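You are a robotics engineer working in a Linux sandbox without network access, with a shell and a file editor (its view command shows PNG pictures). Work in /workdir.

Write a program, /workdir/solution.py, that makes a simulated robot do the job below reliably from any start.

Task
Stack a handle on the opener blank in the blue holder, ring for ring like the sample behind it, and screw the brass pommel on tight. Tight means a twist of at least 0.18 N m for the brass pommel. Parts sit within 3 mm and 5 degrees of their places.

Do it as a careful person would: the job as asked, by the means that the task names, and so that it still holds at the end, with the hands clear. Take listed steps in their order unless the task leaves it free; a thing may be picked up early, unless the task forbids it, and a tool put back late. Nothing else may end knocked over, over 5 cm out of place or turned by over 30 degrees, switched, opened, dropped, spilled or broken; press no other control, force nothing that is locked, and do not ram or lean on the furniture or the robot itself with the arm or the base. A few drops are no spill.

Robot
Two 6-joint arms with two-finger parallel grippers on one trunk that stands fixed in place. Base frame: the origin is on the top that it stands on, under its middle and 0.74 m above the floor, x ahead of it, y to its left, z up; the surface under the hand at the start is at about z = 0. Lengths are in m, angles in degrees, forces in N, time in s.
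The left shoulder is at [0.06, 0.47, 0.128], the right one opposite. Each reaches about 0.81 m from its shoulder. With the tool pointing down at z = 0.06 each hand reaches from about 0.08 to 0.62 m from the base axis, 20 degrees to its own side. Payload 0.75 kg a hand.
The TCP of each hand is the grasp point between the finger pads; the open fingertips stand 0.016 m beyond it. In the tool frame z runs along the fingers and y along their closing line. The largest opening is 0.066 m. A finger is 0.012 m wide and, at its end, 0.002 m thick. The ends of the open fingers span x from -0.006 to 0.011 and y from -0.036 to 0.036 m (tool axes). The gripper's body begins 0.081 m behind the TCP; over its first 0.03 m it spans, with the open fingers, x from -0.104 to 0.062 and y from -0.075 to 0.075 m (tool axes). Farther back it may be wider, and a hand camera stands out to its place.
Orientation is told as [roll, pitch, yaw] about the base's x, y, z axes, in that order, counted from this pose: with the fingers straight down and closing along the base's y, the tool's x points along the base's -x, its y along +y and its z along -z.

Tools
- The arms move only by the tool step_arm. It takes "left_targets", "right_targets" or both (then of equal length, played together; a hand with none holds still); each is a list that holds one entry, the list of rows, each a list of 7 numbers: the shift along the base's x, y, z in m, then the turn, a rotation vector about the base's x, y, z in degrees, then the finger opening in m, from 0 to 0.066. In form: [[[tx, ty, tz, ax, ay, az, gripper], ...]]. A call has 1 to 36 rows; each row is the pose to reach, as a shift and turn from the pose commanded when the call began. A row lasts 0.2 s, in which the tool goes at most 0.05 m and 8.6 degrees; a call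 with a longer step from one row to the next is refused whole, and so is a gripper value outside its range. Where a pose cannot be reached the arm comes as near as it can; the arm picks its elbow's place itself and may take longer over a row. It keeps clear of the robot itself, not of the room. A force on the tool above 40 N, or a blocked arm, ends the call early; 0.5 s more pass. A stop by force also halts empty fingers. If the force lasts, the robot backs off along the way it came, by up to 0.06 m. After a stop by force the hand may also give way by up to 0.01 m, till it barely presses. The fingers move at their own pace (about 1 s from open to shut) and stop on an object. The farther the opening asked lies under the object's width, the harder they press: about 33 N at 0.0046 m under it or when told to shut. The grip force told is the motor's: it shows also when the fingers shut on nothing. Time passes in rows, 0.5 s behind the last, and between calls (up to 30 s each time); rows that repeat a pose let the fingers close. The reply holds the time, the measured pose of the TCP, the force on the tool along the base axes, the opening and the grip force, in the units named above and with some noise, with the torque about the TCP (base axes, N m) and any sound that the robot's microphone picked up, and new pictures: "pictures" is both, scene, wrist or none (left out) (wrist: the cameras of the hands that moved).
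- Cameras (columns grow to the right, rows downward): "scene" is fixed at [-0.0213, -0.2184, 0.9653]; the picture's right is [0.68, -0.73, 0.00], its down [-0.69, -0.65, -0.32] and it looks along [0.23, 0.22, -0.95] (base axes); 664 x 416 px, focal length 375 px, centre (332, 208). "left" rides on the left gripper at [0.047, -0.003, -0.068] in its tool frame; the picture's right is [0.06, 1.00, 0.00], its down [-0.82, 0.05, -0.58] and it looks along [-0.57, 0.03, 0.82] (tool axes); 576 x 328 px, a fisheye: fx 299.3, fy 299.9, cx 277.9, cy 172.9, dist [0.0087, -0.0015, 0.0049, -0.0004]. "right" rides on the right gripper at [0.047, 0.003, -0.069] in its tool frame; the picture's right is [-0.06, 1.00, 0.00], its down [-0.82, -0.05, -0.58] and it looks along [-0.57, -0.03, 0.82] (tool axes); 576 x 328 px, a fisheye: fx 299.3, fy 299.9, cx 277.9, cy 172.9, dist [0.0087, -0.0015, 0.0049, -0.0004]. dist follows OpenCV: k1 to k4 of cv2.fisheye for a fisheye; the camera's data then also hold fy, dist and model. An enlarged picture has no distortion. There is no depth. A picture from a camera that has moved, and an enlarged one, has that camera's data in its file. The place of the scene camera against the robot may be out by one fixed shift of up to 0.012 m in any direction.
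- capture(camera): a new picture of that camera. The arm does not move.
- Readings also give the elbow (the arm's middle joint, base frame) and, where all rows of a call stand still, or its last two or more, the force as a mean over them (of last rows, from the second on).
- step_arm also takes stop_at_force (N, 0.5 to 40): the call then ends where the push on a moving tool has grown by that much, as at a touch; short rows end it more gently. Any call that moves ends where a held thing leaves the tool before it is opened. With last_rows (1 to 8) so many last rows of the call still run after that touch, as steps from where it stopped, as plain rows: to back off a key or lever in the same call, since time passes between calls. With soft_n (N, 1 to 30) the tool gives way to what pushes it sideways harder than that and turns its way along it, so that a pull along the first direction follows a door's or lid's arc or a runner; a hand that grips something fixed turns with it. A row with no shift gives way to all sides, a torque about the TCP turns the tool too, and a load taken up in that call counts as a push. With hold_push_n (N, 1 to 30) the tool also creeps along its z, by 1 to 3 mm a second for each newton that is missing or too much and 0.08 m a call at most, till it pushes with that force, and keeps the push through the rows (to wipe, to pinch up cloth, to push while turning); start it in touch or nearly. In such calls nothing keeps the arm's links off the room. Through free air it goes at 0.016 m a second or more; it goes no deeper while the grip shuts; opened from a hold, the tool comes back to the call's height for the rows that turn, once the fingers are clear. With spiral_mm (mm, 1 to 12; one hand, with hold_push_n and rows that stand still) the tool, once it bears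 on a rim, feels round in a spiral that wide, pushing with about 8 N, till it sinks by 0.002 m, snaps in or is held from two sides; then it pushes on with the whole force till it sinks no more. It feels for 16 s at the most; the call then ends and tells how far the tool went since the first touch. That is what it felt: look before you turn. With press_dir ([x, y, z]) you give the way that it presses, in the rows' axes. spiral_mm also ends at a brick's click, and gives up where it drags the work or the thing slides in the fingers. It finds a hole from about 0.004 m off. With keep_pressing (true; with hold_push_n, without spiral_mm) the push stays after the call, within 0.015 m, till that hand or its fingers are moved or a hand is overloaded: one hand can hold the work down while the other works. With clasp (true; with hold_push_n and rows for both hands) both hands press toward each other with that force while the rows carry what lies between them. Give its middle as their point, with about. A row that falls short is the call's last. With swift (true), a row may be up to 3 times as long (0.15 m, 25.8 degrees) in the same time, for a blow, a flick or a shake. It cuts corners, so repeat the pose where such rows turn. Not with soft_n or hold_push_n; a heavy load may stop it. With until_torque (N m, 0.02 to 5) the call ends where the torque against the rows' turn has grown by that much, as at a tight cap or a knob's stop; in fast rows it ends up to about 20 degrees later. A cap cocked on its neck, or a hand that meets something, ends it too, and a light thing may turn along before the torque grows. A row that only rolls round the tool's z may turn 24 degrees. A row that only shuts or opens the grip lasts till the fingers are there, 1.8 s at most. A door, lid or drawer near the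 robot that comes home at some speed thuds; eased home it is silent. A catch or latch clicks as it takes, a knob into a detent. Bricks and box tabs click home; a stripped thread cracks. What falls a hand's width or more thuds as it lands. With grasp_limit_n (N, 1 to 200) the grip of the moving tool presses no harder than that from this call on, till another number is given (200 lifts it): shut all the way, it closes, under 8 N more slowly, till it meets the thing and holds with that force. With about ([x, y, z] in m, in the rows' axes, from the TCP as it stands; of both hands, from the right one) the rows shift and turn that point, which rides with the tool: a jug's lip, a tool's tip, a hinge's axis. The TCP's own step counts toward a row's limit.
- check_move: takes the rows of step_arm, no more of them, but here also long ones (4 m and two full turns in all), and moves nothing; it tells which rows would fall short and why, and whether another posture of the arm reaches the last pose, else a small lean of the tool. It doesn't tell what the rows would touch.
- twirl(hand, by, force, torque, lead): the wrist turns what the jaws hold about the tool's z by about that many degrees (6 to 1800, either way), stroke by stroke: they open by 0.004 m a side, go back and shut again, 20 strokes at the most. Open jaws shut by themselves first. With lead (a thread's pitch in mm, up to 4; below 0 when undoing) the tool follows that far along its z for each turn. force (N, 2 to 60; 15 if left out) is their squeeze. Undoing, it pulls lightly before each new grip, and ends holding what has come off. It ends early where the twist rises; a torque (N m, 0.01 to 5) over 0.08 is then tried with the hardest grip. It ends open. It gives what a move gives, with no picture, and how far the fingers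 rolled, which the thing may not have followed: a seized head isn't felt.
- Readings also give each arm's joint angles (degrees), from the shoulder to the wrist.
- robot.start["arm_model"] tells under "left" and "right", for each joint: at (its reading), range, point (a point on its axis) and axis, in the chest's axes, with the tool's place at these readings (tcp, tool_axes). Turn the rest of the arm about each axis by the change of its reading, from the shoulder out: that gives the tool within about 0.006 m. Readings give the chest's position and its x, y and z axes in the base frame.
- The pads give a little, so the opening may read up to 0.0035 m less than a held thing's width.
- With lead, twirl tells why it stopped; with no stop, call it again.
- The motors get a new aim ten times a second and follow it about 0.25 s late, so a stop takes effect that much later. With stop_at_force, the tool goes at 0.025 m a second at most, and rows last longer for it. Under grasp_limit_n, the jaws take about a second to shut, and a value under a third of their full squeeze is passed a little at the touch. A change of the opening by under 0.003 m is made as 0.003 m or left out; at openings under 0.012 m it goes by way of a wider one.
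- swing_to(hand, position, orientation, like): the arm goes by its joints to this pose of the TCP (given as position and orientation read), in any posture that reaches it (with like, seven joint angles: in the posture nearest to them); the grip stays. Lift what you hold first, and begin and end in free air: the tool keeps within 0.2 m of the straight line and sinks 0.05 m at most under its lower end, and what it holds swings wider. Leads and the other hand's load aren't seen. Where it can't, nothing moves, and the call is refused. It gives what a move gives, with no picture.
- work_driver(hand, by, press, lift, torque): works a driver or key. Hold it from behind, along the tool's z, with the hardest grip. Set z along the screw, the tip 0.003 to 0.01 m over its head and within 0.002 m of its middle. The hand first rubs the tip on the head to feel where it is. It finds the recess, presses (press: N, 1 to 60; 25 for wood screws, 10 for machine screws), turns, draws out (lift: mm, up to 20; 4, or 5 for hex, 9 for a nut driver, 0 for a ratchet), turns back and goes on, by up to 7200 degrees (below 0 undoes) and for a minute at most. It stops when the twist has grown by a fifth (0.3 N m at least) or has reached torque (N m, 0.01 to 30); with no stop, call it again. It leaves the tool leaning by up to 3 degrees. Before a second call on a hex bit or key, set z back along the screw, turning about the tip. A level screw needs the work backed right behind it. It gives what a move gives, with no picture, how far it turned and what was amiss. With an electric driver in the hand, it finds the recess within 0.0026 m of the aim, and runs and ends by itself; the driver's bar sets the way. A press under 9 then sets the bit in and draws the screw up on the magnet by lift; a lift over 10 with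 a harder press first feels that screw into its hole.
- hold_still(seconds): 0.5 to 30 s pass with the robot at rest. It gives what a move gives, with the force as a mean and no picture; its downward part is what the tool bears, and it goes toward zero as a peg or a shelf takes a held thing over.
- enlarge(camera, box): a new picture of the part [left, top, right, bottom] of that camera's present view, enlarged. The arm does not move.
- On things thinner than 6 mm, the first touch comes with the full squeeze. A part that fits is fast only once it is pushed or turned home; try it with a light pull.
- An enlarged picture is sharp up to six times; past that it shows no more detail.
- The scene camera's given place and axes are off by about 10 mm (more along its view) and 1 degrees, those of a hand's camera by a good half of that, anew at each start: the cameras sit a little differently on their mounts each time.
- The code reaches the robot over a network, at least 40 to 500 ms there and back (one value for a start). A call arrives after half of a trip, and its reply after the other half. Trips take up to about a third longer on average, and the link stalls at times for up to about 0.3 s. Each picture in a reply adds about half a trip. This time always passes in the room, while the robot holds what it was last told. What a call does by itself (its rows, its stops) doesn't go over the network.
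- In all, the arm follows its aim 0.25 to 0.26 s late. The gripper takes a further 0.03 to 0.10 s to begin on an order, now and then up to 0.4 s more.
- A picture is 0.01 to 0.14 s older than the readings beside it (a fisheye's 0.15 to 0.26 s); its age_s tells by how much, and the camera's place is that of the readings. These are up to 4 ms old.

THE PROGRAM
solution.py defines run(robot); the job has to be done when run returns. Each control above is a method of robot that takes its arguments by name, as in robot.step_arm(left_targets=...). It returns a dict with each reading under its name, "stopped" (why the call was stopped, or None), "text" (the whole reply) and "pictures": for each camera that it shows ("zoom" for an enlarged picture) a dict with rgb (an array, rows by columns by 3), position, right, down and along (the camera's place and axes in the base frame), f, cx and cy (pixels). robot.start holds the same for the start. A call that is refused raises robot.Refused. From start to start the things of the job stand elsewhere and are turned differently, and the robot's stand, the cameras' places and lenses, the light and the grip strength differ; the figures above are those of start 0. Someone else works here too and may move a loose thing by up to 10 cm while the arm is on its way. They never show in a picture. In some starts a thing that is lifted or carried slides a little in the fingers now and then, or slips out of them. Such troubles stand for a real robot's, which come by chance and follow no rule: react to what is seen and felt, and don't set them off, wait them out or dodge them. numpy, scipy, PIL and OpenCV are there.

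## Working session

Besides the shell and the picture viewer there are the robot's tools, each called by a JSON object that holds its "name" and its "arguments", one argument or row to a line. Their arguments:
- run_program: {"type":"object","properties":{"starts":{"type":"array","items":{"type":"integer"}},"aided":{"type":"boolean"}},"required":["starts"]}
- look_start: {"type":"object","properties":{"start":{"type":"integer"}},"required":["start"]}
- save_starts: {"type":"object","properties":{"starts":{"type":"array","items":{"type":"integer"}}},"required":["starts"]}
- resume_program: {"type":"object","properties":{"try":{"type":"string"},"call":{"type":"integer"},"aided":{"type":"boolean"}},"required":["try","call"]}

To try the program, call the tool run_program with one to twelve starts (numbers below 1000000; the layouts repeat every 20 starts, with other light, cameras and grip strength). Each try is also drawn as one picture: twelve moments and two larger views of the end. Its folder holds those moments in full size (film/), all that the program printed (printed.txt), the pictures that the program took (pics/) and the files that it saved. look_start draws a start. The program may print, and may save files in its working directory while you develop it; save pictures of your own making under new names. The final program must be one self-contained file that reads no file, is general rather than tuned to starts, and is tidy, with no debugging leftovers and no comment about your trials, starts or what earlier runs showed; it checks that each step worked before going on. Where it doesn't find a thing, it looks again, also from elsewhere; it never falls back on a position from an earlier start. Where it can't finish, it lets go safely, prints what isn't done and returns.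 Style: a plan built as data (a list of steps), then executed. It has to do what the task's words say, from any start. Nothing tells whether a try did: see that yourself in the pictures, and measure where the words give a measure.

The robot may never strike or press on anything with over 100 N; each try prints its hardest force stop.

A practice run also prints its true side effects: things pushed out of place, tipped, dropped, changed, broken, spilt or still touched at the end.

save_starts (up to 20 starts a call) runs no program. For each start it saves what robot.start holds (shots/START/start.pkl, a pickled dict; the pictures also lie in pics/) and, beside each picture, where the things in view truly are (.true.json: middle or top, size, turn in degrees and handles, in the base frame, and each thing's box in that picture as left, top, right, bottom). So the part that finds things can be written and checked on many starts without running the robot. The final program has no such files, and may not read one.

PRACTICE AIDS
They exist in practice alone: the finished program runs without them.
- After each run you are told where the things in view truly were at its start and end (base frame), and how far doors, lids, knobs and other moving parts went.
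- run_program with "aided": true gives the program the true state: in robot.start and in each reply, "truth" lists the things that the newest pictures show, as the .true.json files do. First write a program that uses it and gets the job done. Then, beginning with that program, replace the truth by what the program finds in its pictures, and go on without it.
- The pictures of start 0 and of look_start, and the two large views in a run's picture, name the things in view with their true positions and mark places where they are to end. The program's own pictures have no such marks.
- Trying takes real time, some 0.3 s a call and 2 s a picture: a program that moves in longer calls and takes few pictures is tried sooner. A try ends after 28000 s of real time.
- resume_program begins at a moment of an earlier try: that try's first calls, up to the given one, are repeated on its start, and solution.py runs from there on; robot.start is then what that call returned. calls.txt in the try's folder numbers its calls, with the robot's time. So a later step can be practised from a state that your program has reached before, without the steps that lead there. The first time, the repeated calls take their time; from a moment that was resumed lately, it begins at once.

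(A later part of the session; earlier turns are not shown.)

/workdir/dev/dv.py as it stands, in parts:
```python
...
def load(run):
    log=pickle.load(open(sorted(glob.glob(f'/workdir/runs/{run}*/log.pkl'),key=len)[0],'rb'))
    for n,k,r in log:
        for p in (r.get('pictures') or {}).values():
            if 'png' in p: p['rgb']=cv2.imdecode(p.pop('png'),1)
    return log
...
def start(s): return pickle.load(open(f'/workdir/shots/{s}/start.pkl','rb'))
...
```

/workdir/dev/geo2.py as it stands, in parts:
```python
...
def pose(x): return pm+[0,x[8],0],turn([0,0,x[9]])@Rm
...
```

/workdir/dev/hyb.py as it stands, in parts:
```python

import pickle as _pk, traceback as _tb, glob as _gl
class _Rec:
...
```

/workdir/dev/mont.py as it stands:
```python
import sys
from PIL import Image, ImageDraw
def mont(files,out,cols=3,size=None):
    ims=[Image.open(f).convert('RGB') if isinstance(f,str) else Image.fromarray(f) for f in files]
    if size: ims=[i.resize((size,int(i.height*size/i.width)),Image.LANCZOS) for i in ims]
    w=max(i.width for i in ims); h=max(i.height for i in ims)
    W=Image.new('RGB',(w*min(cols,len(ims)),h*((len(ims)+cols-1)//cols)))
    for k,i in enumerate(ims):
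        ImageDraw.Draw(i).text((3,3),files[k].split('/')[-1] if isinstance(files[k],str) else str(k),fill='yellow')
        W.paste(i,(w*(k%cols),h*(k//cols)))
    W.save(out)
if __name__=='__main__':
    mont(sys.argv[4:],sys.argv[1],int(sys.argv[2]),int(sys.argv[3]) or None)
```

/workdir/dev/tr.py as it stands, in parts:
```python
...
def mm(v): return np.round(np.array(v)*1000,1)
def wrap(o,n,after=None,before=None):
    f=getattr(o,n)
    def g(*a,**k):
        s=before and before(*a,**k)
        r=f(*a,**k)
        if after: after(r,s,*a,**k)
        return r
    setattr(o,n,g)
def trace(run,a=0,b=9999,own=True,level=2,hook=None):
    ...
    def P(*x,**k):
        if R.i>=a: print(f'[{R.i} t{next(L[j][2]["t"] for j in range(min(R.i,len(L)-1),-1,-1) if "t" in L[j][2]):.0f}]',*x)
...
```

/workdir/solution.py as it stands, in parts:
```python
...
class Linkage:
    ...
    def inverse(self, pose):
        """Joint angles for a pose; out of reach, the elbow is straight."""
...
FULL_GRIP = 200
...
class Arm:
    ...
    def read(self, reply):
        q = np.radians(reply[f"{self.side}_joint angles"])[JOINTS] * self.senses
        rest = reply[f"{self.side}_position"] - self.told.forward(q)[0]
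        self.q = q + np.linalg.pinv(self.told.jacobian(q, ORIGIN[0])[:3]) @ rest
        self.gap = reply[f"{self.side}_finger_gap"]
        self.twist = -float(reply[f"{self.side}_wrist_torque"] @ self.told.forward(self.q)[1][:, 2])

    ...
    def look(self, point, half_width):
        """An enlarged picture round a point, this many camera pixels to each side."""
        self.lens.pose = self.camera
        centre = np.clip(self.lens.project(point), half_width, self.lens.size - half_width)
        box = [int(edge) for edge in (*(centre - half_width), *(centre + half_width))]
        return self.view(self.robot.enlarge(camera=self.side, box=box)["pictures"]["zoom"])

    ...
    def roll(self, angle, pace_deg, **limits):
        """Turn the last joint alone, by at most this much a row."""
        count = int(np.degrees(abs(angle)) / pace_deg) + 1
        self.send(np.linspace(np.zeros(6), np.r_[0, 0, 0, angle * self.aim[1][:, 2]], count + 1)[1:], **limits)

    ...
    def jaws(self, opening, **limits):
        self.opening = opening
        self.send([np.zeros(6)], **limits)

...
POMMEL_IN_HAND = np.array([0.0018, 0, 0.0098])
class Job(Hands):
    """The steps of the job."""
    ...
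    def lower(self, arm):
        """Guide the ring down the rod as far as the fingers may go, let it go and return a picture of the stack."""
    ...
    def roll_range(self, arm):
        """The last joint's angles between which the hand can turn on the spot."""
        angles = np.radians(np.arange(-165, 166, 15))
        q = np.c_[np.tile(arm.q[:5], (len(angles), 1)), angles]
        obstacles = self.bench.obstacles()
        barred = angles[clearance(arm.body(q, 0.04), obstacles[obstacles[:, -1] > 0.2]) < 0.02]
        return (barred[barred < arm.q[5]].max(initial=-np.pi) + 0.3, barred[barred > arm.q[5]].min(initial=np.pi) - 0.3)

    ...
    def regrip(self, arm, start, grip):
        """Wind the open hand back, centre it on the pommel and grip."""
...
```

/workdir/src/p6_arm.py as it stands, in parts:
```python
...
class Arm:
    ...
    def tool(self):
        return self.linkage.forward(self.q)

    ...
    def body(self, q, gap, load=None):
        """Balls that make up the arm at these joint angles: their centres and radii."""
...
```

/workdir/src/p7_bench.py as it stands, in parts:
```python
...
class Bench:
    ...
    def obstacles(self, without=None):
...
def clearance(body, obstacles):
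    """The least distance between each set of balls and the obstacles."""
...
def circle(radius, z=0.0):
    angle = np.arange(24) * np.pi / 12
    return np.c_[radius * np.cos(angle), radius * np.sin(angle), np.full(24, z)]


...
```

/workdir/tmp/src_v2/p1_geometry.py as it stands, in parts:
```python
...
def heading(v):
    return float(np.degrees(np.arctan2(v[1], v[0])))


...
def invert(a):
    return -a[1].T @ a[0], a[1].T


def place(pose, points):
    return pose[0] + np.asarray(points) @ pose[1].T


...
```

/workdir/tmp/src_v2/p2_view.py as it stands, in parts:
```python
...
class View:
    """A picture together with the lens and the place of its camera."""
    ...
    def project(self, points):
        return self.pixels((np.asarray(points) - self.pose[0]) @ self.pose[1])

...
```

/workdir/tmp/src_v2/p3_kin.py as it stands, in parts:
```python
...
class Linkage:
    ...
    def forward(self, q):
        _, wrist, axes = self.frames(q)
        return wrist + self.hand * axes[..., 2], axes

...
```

```bash
cd /workdir; ls runs/018_start1 runs/018_start1/film; cat dev/lg.py dev/m1.py dev/dv.py
```

```text
runs/018_start1:
calls.txt
film
film.png
log.pkl
pics
printed.txt
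solution.py

runs/018_start1/film:
00_0s.png
01_25s.png
02_62s.png
03_97s.png
04_125s.png
05_182s.png
06_228s.png
07_318s.png
08_399s.png
09_502s.png
10_688s.png
11_759s.png
from dv import *
L=load(sys.argv[1]); a=int(sys.argv[2]); b=int(sys.argv[3]) if len(sys.argv)>3 else 9999; side='left'
for i,(n,k,r) in enumerate(L):
    for h in('left','right'):
        if h+'_targets' in k or k.get('hand')==h: side=h
    if not a<=i<=b: continue
    if 't' not in r or side+'_position' not in r: print(i,n,str(r.get('refused',''))); continue
    rows=k.get(side+'_targets',[[]])[0]
    print(i,n[:5],side[0],'%.1f'%r['t'],len(rows),np.round(np.array(r[side+'_position'])*1000,1),np.round(r[side+'_orientation']).astype(int),'F',np.round(r[side+'_contact_force']).astype(int),'gap %.1f g%.0f'%(r[side+'_finger_gap']*1000,r[side+'_gripper_force']),r['stopped'] or '',[x for x in r['text'].split('\n') if 'sound' in x.lower() or 'heard' in x.lower()])
from dv import *
L=load(sys.argv[1]); P=pics(L)[int(sys.argv[2]) if len(sys.argv)>2 else 0:][:int(sys.argv[3]) if len(sys.argv)>3 else 12]
ims=[]
for i,c,p in P:
    im=p['rgb'].copy(); cv2.putText(im,f'{i} {c}',(5,25),0,.8,(255,0,255),2); ims.append(im)
import inspect; mont(ims,'/workdir/tmp/m.png',4 if len(ims)>6 else 3,480 if len(ims)>6 else 576)
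import sys,pickle,glob,json,time
sys.path.insert(0,'/workdir/dev')
from mont import mont
for f in sorted(glob.glob('/workdir/src/p*.py')): exec(compile(open(f).read(),f,'exec'))
np.set_printoptions(precision=4,suppress=True,linewidth=220)
def load(run):
    log=pickle.load(open(sorted(glob.glob(f'/workdir/runs/{run}*/log.pkl'),key=len)[0],'rb'))
    for n,k,r in log:
        for p in (r.get('pictures') or {}).values():
            if 'png' in p: p['rgb']=cv2.imdecode(p.pop('png'),1)
    return log
class End(BaseException): pass
class Replay:
    class Refused(Exception): pass
    def __init__(s,log): s.log=log; s.start=log[0][2]; s.i=0
    def __getattr__(s,n):
        def f(**k):
            s.i+=1
            if s.i>=len(s.log) or s.log[s.i][0]!=n: raise End(f'{s.i} {n}')
            if 'refused' in s.log[s.i][2]: raise s.Refused(s.log[s.i][2]['refused'])
            return s.log[s.i][2]
        return f
def pics(log): return [(i,c,p) for i,(n,k,r) in enumerate(log) for c,p in (r.get('pictures') or {}).items()]
def start(s): return pickle.load(open(f'/workdir/shots/{s}/start.pkl','rb'))
def truth(s):
    T={}
    for f in glob.glob(f'/workdir/shots/{s}/pics/*.true.json'):
        d=json.load(open(f)); d=d if isinstance(d,list) else d.get('things',d)
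        for t in d: T[(t['name'],tuple(t['centre']))]=t
    return list(T.values())
def draw(v,uv,col=(255,0,255),scale=1,im=None):
    im=cv2.resize(v.image.astype(np.uint8),None,fx=scale,fy=scale,interpolation=cv2.INTER_CUBIC) if im is None else im
    for x in uv:
        if np.abs(x).max()<5000: cv2.circle(im,tuple(int(k) for k in np.round((x+.5)*scale-.5)),1 if scale>1 else 0,col,-1)
    return im
def crop(im,uv,pad=20,size=500):
    c=(uv.min(0)+uv.max(0))/2; h=(uv.max(0)-uv.min(0)).max()/2+pad; k=size/2/h
    M=np.array([[k,0,size/2-k*c[0]],[0,k,size/2-k*c[1]]]); return cv2.warpAffine(im,M,(size,size),flags=cv2.INTER_CUBIC),uv*k+M[:,2]
def show(v,outline,pose,size=500,pad=20,col=(255,0,255)):
    uv=v.trace(outline,pose)[1]; ins=uv[((uv>0)&(uv<v.size)).all(1)]
    im,_=crop(v.image.astype(np.uint8),ins,pad,size); c=(ins.min(0)+ins.max(0))/2; k=size/2/((ins.max(0)-ins.min(0)).max()/2+pad)
    for x in (uv-c)*k+size/2:
        if np.abs(x).max()<5000: cv2.circle(im,tuple(int(round(t)) for t in x),1,col,-1)
    return im
def fitdims(D,model,x,sig,reaches=(6,6,4,4,3,3,2,2,2)):
    """D: list of [view,pose,spread,arg]; model(x,eye,arg)->outline ; joint refinement"""
    x=np.array(x,float); x0=x.copy(); P0=[d[1] for d in D]; n=len(x)
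    for reach in reaches:
        rows=[];rhs=[];W=[]
        for k,(v,pose,sp,arg) in enumerate(D):
            ol=lambda e,x=x:model(x,e,arg); off,uv,nr=v.trace(ol,pose); d,w=v.edges(uv,nr,reach)
            J=np.zeros((len(d),n+6*len(D))); g=((v.project(pose[0]+off+1e-5*np.eye(3)[:,None])-uv)*nr).sum(2).T/1e-5
            J[:,n+6*k:n+6*k+6]=np.c_[g,np.cross(off,g)]
            for i in range(n):
                for e in (1e-7,-1e-7):
                    o2=v.trace(lambda ey:model(x+np.eye(n)[i]*e,ey,arg),pose)[0]
                    if len(o2)==len(off): J[:,i]=((o2-off)*g).sum(1)/e; break
            rows.append(J);rhs.append(d);W.append(w)
        J=np.vstack(rows);d=np.concatenate(rhs);w=np.concatenate(W)
        S=np.diag(1/np.concatenate([np.ones(n)*sig]+[dd[2] for dd in D])**2); e0=np.concatenate([x0-x]+[difference(p,dd[1]) for p,dd in zip(P0,D)]); t=np.zeros(J.shape[1])
        for _ in range(5):
            r=d-J@t; ww=w/(1+(3*r/reach)**2)**2; H=J.T@(J*ww[:,None])+S; t=np.linalg.solve(H,J.T@(ww*d)+S@e0)
        x=x+t[:n]
        for k,dd in enumerate(D): dd[1]=nudged(dd[1],t[n+6*k:n+6*k+6])
    print('dims',x*1000,'\n  sd',np.sqrt(np.diag(np.linalg.inv(H)))[:n]*1000,'med',np.median(np.abs(r[w>0])))
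    return x
```

```bash
cd /workdir; cat > dev/t1.py <<'E'
from tr import *
def hook(M,P):
    wrap(M.Job,'roll_range',lambda r,s,J,arm:P('range',np.degrees(r).round(),'q',np.degrees(arm.q).round(1),'tool',mm(arm.tool[0])))
trace('018_start1',322,345,level=1,hook=hook)
E
cd dev; python3 t1.py 2>&1 | tail -30
```

```text
[324 t544] load [0.5 0.7 7.6] [ 0.  0. -1.] was [2.  0.  7.5] [ 0.  0. -1.]
[324 t544] tip [ 96.   54.  198.4]
[326 t547] settle True [-0.7 -0.2 -0.7]
[328 t549] load [1.3 0.7 5.9] [ 0.  0. -1.] was [0.5 0.7 7.6] [ 0.  0. -1.]
[328 t549] range [-148. -137.] q [ -85.5   12.8   77.9    2.    89.1 -129.3] tool [ 97.   54.  208.9]
[330 t551] range [-148. -137.] q [ -85.5   12.8   78.     2.    88.8 -129.3] tool [ 97.4  53.8 208.8]
[333 t554] settle True [ 0.4 -0.6 -0. ]
[334 t555] range [-148. -137.] q [ -85.4   12.4   77.2    2.    90.  -147.5] tool [ 97.4  55.7 215.9]
[336 t557] range [-148. -137.] q [ -85.4   12.3   77.2    1.8   90.  -136.9] tool [ 96.7  55.5 216.4]
[340 t560] settle True [-0.5 -0.1 -0.5]
[341 t562] range [-148. -137.] q [ -85.6   12.2   78.3    2.1   89.  -147.4] tool [ 96.3  55.9 211.6]
[343 t564] range [-148. -137.] q [ -85.7   12.2   78.3    2.2   89.  -137.2] tool [ 96.1  56.2 211.6]
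End 346 step_arm
```

View /workdir/runs/018_start1/film.png

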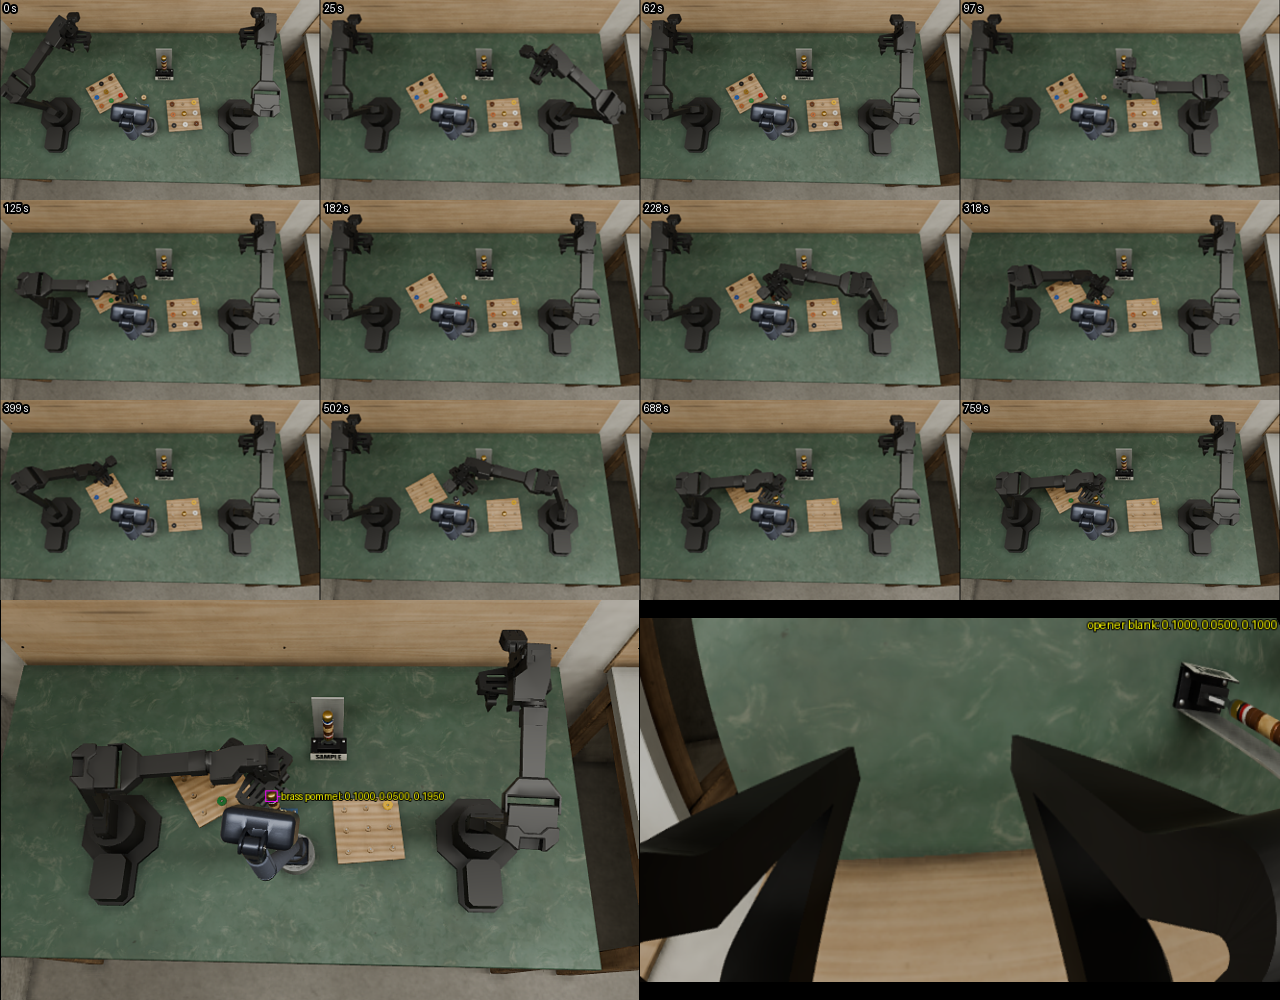

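```bash
cd /workdir; cat > dev/t2.py <<'E'
from tr import *
M,L=trace('018_start1',9999,331,level=1)
J=M.job; arm=J.arms[0]
ob=J.bench.obstacles(); ob=ob[ob[:,-1]>0.2]
for a in np.arange(-165,166,15):
    q=np.r_[arm.q[:5],np.radians(a)]
    p,R=arm.linkage.forward(q)
    print(a,'xdir %.0f'%heading(R[:,0]),mm(clearance(arm.body(q,0.04),ob)))
print(ob)
E
cd dev; python3 t2.py 2>&1 | tail -40; python3 m1.py 018_start1 0 12
```

```text
End 332 enlarge
-165 xdir -99 [12.2]
-150 xdir -114 [25.3]
-135 xdir -129 [21.6]
-120 xdir -144 [16.5]
-105 xdir -159 [17.]
-90 xdir -174 [22.9]
-75 xdir 171 [22.9]
-60 xdir 156 [10.3]
-45 xdir 141 [2.2]
-30 xdir 126 [1.4]
-15 xdir 111 [1.]
0 xdir 96 [3.2]
15 xdir 81 [12.2]
30 xdir 66 [5.2]
45 xdir 51 [-19.6]
60 xdir 36 [-41.4]
75 xdir 21 [-38.3]
90 xdir 6 [-15.2]
105 xdir -9 [9.6]
120 xdir -24 [10.3]
135 xdir -39 [2.2]
150 xdir -54 [1.4]
165 xdir -69 [1.]
[[-0.07    0.      0.      0.072   0.      0.028   1.    ]
 [ 0.3058 -0.0742  0.      0.      0.      0.022   0.203 ]
 [ 0.3378 -0.0747 -0.0133  0.004   0.04    0.      0.225 ]
 [ 1.5757 -0.0912 -0.0133  1.      2.      0.      2.    ]]
```

View /workdir/tmp/m.png

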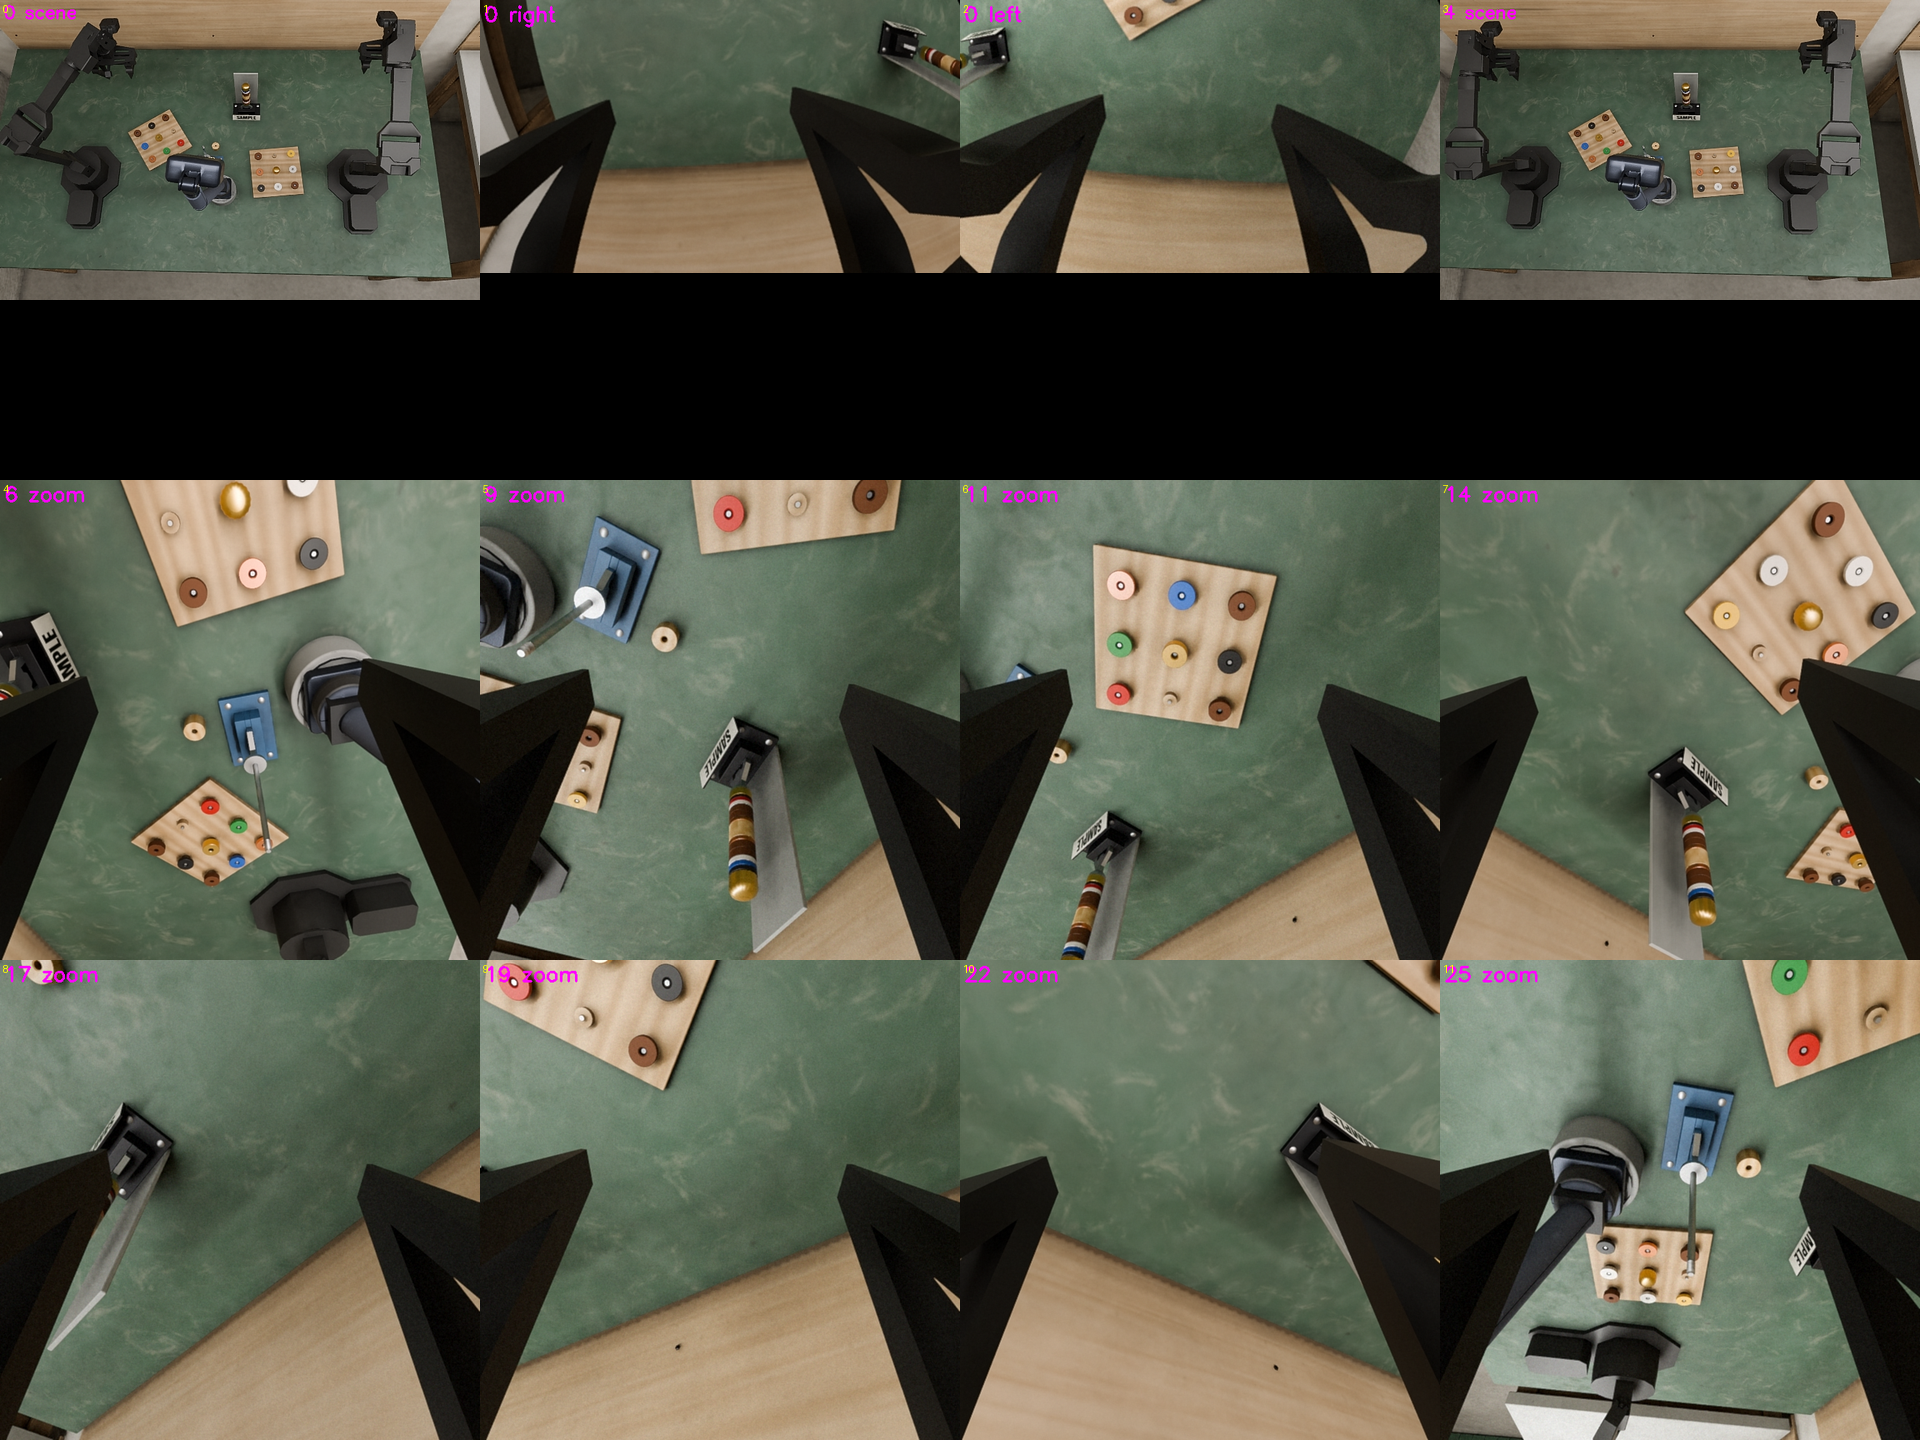

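```bash
cd /workdir; cat > dev/t3.py <<'E'
from tr import *
V=[]
def hook(M,P):
    wrap(M.Arm,'look',lambda r,s,arm,*x:V.append((M.R.i,r)))
M,L=trace('018_start1',9999,340,level=1,hook=hook)
ims=[]
for i,v in V:
    uv=v.project(np.array([[0,0,z] for z in (0.15,0.25,0.3)]))
    loc=place(invert(v.pose),np.array([[0,0,.25]]))[0]
    if loc[2]>0.03 and ((uv[:2]>0)&(uv[:2]<v.size)).all():
        im=np.clip(v.image*1.8,0,255).astype(np.uint8).copy()
        for z in (0.06,0.11,0.15,0.2,0.25,0.3,0.35):
            for r,c in ((0.015,(255,0,255)),(0.028,(255,255,0))):
                for x in v.project(circle(r,z)): 
                    if np.abs(x).max()<3000: cv2.circle(im,tuple(int(k) for k in x),1,c,-1)
        cv2.putText(im,str(i),(5,25),0,.8,(255,0,255),2); ims.append(im)
print(len(ims)); mont(ims[:6],'/workdir/tmp/m.png',3,600)
E
cd dev; python3 t3.py 2>&1 | tail
```

```text
End 341 step_arm
3
```

View /workdir/tmp/m.png

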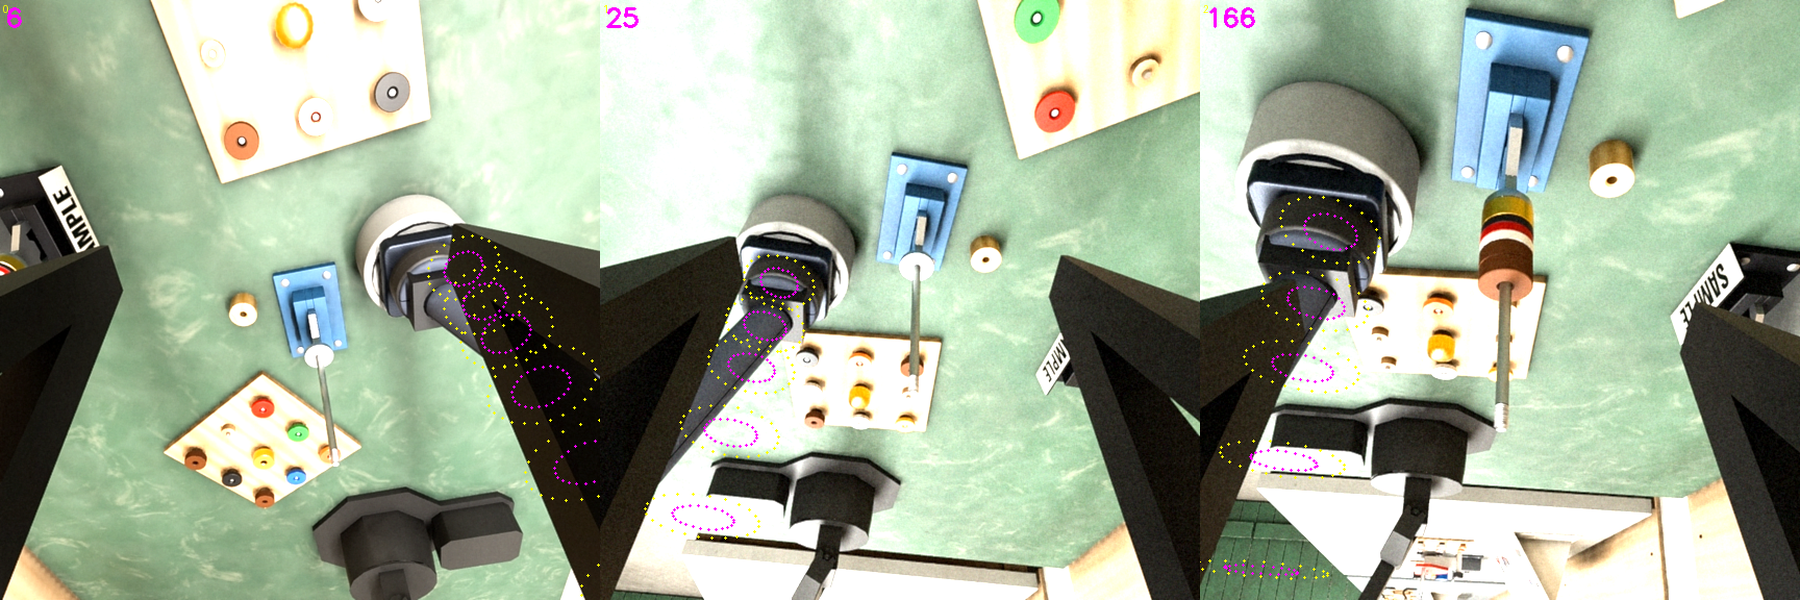

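```bash
cd /workdir; cat > dev/t4.py <<'E'
from dv import *
ims=[]
for s in range(20):
    st=start(s); v=View(st['pictures']['scene']); print(s,v.pose[0].round(3))
    c=v.project(np.array([[0,0,0.3]]))[0]
    k=2.2; size=450
    M=np.array([[k,0,size/2-k*c[0]],[0,k,size/2-k*c[1]]]); im=cv2.warpAffine(np.clip(v.image*1.3,0,255).astype(np.uint8),M,(size,size),flags=cv2.INTER_CUBIC)
    for z in (0,0.1,0.2,0.3,0.4,0.5,0.6):
        x=v.project(np.array([[0,0,z]]))[0]*k+M[:,2]; cv2.circle(im,tuple(int(t) for t in x),3,(255,0,255),-1); cv2.putText(im,str(z),tuple(int(t) for t in x),0,.45,(255,255,0),1)
    ims.append(im)
mont(ims[:12],'/workdir/tmp/m.png',4,450)
E
cd dev; python3 t4.py 2>&1 | tail -20
```

```text
0 [-0.021 -0.218  0.965]
1 [-0.335 -0.108  1.397]
2 [-0.156  0.019  1.14 ]
3 [-0.143 -0.24   1.312]
4 [-0.037 -0.18   1.052]
5 [ 0.004 -0.005  1.042]
6 [-0.162 -0.281  1.013]
7 [-0.174 -0.074  1.088]
8 [-0.345 -0.015  1.364]
9 [-0.046  0.491  0.82 ]
10 [0.444 0.049 1.095]
11 [-0.392  0.644  0.778]
12 [-0.012  0.092  1.032]
13 [-0.166 -0.121  1.081]
14 [-0.118  0.169  1.009]
15 [-0.141  0.017  1.134]
16 [-0.273  0.52   0.636]
17 [-0.085 -0.058  1.102]
18 [-0.295  0.027  1.475]
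19 [-0.093  0.036  1.078]
```

View /workdir/tmp/m.png

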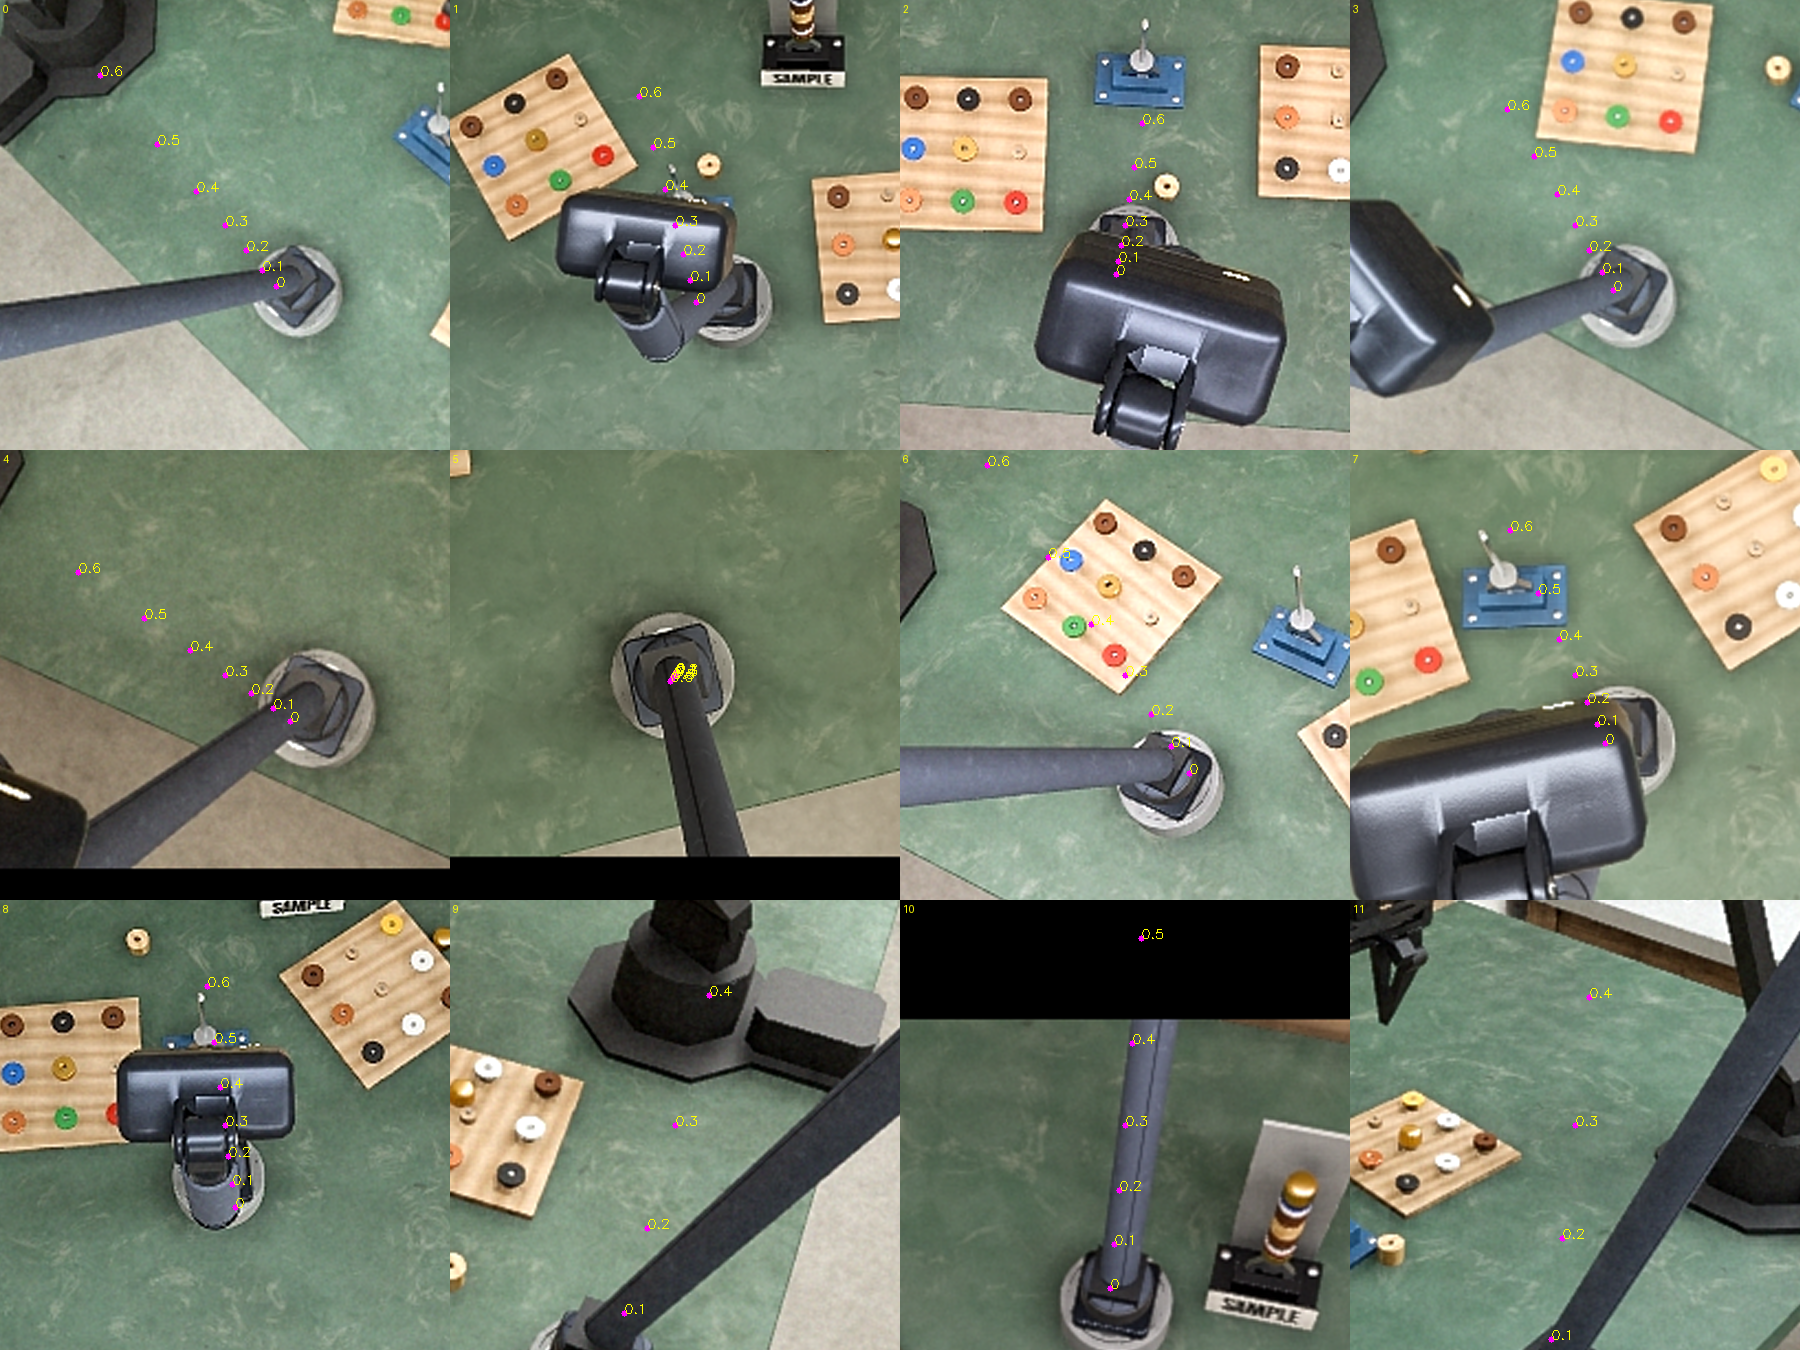

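```bash
cd /workdir; python3 dev/lg.py 018_start3 296 323 | cut -c1-200; tail -22 runs/018_start3/printed.txt; python3 - <<'E'
import sys; sys.path.insert(0,'/workdir/dev')
from dv import *
L=load('018_start3')
print(L[306][2]['text'])
E
```

```text
296 enlarge 
297 step_ r 479.7 1 [ 302.2 -105.4  200.9] [   3    0 -140] F [5 9 4] gap 39.9 g0  []
298 step_ r 481.6 1 [ 302.1 -105.6  200.8] [   3    0 -140] F [1 3 0] gap 25.2 g10  []
299 step_ r 486.9 22 [ 299.9 -105.4  200.5] [ -1  -2 -25] F [-2 -1  0] gap 23.3 g9 stopped in row 18 (right hand): the torque grew by the amount asked; the commanded pose is now the measured one []
300 swing r 487.7 0 [ 299.7 -105.3  200.5] [ -1  -2 -24] F [0 1 0] gap 23.1 g9  []
301 step_ r 488.9 1 [ 299.8 -105.   200.5] [ -1  -2 -24] F [2 4 1] gap 40.1 g0  []
302 step_ r 489.9 2 [ 299.5 -105.5  200.6] [-2 -1  9] F [-1 -2 -2] gap 40.1 g0  []
303 enlarge 
304 step_ r 491.0 1 [ 304.6 -104.1  203.6] [-3 -1  9] F [-6 -8 -4] gap 40.1 g0  []
305 step_ r 492.2 1 [ 305.5 -103.8  203.3] [-3  0  9] F [0 0 3] gap 25.2 g24  []
306 step_ r 493.1 1 [ 305.6 -103.8  203.4] [-3 -1  7] F [-4 -7  0] gap 25.0 g24  []
307 step_ r 493.9 1 [ 305.8 -103.7  203.4] [-3 -1  4] F [-4 -8 -1] gap 24.8 g24  []
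308 step_ r 494.7 1 [ 305.8 -103.7  203.5] [-3 -1  2] F [-4 -7  0] gap 24.8 g24  []
309 step_ r 495.6 1 [ 305.9 -103.7  203.5] [-3 -1  0] F [-4 -7  1] gap 24.8 g24  []
310 step_ r 496.4 1 [ 306.  -103.7  203.5] [-3 -1 -2] F [-5 -7  0] gap 24.8 g23  []
311 step_ r 497.2 1 [ 306.  -103.7  203.5] [-3 -1 -5] F [-5 -7  0] gap 24.8 g24  []
312 step_ r 499.1 1 [ 306.  -103.7  203.6] [-3 -1 -5] F [-2 -3 -2] gap 39.9 g0  []
313 enlarge 
314 step_ r 500.7 4 [ 306.2 -104.3  227.4] [-3 -1 -5] F [-6 -8 -5] gap 39.9 g0  []
315 step_ r 503.7 12 [ 280.1 -468.6  307.5] [0 0 0] F [7 1 5] gap 39.9 g0  []
316 step_ r 507.0 13 [ 222.2 -220.8  234.8] [ -3 -29  59] F [4 5 3] gap 65.7 g0  []
317 enlarge 
318 step_ r 510.8 13 [ 308.1 -246.5  231.3] [  0 -27  98] F [1 0 4] gap 65.7 g0  []
319 enlarge 
320 step_ r 516.4 22 [ 170.9 -141.1  238.9] [ -3 -32  19] F [0 0 4] gap 65.7 g0  []
321 enlarge 
322 step_ r 518.4 4 [ 169.8 -141.9  262.5] [ -3 -31  19] F [ 1  0 -6] gap 65.7 g0  []
323 step_ r 521.6 13 [ 280.  -469.7  307.6] [0 0 0] F [ 1  1 -5] gap 65.7 g0  []
tops red spacer 0.85 [ 0.5  0.2 -0.7] [7.78 0.92 0.1 ] 14.7
tops white spacer 0.85 [-0.1  0.1 -0.2] [6.754e+01 4.000e-02 3.200e-01] 6.8
tops leather washer 0.83 [ 0.2 -0.2 -0.1] [23.92  0.62 -0.53] 18.5
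tops leather washer 0.79 [-0.1  0.1 -0.3] [22.94  0.64 -0.56] 21.2
tops copper ring 0.87 [-0.1  0.  -0.5] [24.7   0.71  0.35] 0.2
tops maple sleeve 0.87 [-0.2  0.4 -1. ] [37.17  0.47  0.24] 10.2
tops copper ring 0.82 [ 0.6 -0.3 -0.9] [21.68  0.7   0.58] 0.0
tops leather washer 0.83 [ 0.3 -0.7 -1.1] [20.69  0.53 -0.37] 7.3
tops leather washer 0.82 [ 1.  -0.  -1.3] [20.67  0.54 -0.15] 0.2
tops white spacer 0.86 [-0.2  0.2 -1.5] [5.092e+01 3.000e-02 3.500e-01] 5.3
tops blue spacer 0.9 [ 0.  -0.7 -1.1] [213.12   0.72   0.27] 0.6
tops black spacer 0.76 [ 0.5 -0.8 -1.2] [31.1   0.17 -0.87] 0.0
twist 0.11 j6 50.0 gap 0.0250
twist 0.04 j6 52.7 gap 0.0248
twist 0.21 j6 54.8 gap 0.0248
twist 0.21 j6 57.1 gap 0.0248
twist 0.23 j6 59.3 gap 0.0248
twist 0.28 j6 61.7 gap 0.0248
compare True
compare True
compare True
The handle is stacked and tight.
t: 493.1
left_position: [0.2752, 0.47, 0.3086]
left_orientation: [-0.1, -0.1, 0.0]
left_contact_force: [-0.2, 0.1, -0.4]
left_wrist_torque: [0.03, 0.05, 0.02]
left_finger_gap: 0.0403
left_gripper_force: 0.0
left_joint angles: [-0.1, -25.1, 0.0, 99.0, 0.1, 106.0, -0.1]
left_elbow: [-0.013, 0.4699, 0.425]
right_position: [0.3056, -0.1038, 0.2034]
right_orientation: [-3.0, -0.6, 7.1]
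right_contact_force: [-4.3, -7.3, -0.5]
right_wrist_torque: [0.11, -0.1, 0.12]
right_finger_gap: 0.025
right_gripper_force: 23.8
right_joint angles: [57.2, 17.7, 0.0, 71.0, -2.4, 93.3, 50.0]
right_elbow: [0.1401, -0.3461, 0.396]
right joints allow a turn about the tool's z of: [120.0, -220.0]
chest position: [-0.0, 0.0001, 0.128]
chest axes: [[1.0, 0.0, 0.0], [0.0, 1.0, 0.0], [0.0, 0.0, 1.0]]
```

```bash
cd /workdir; python3 - <<'E'
s=open('runs/018_start3/solution.py').read(); s=s[:s.index('import pickle as _pk')]
s+='''
RESUME=('018_start3',305)
def tighten(self):
    arm = self.screwer
    self.regrip(arm, min(arm.q[5], self.roll_range(arm)[1] - 2), FULL_GRIP)
    def ax(r): return -float(np.array(r["right_wrist_torque"]) @ arm.tool[1][:, 2])
    for k in range(26):
        arm.roll(np.radians(3), 4)
        t0=arm.twist
        rs=[self.robot.hold_still(seconds=1.0) for _ in range(2)]
        arm.read(rs[-1])
        lag=np.degrees(arm.told.inverse(arm.aim)[5]-arm.q[5])
        print(f"twist {t0:.2f}", [round(ax(r),2) for r in rs], f"j6 {np.degrees(arm.q[5]):.1f} lag {lag:.2f} gap {arm.gap:.4f}", [x for r in rs for x in r['text'].split(chr(10)) if 'sound' in x.lower() or 'crack' in x.lower()])
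        if k in (0,25): print(rs[0]['text']) if k==0 else None; arm.look(place(arm.tool, POMMEL_IN_HAND), 150)
    arm.jaws(0.04)
    raise SystemError('done')
Job.tighten=tighten
'''+open('dev/hyb.py').read()
open('solution.py','w').write(s)
E
```

```text
(no output)
```

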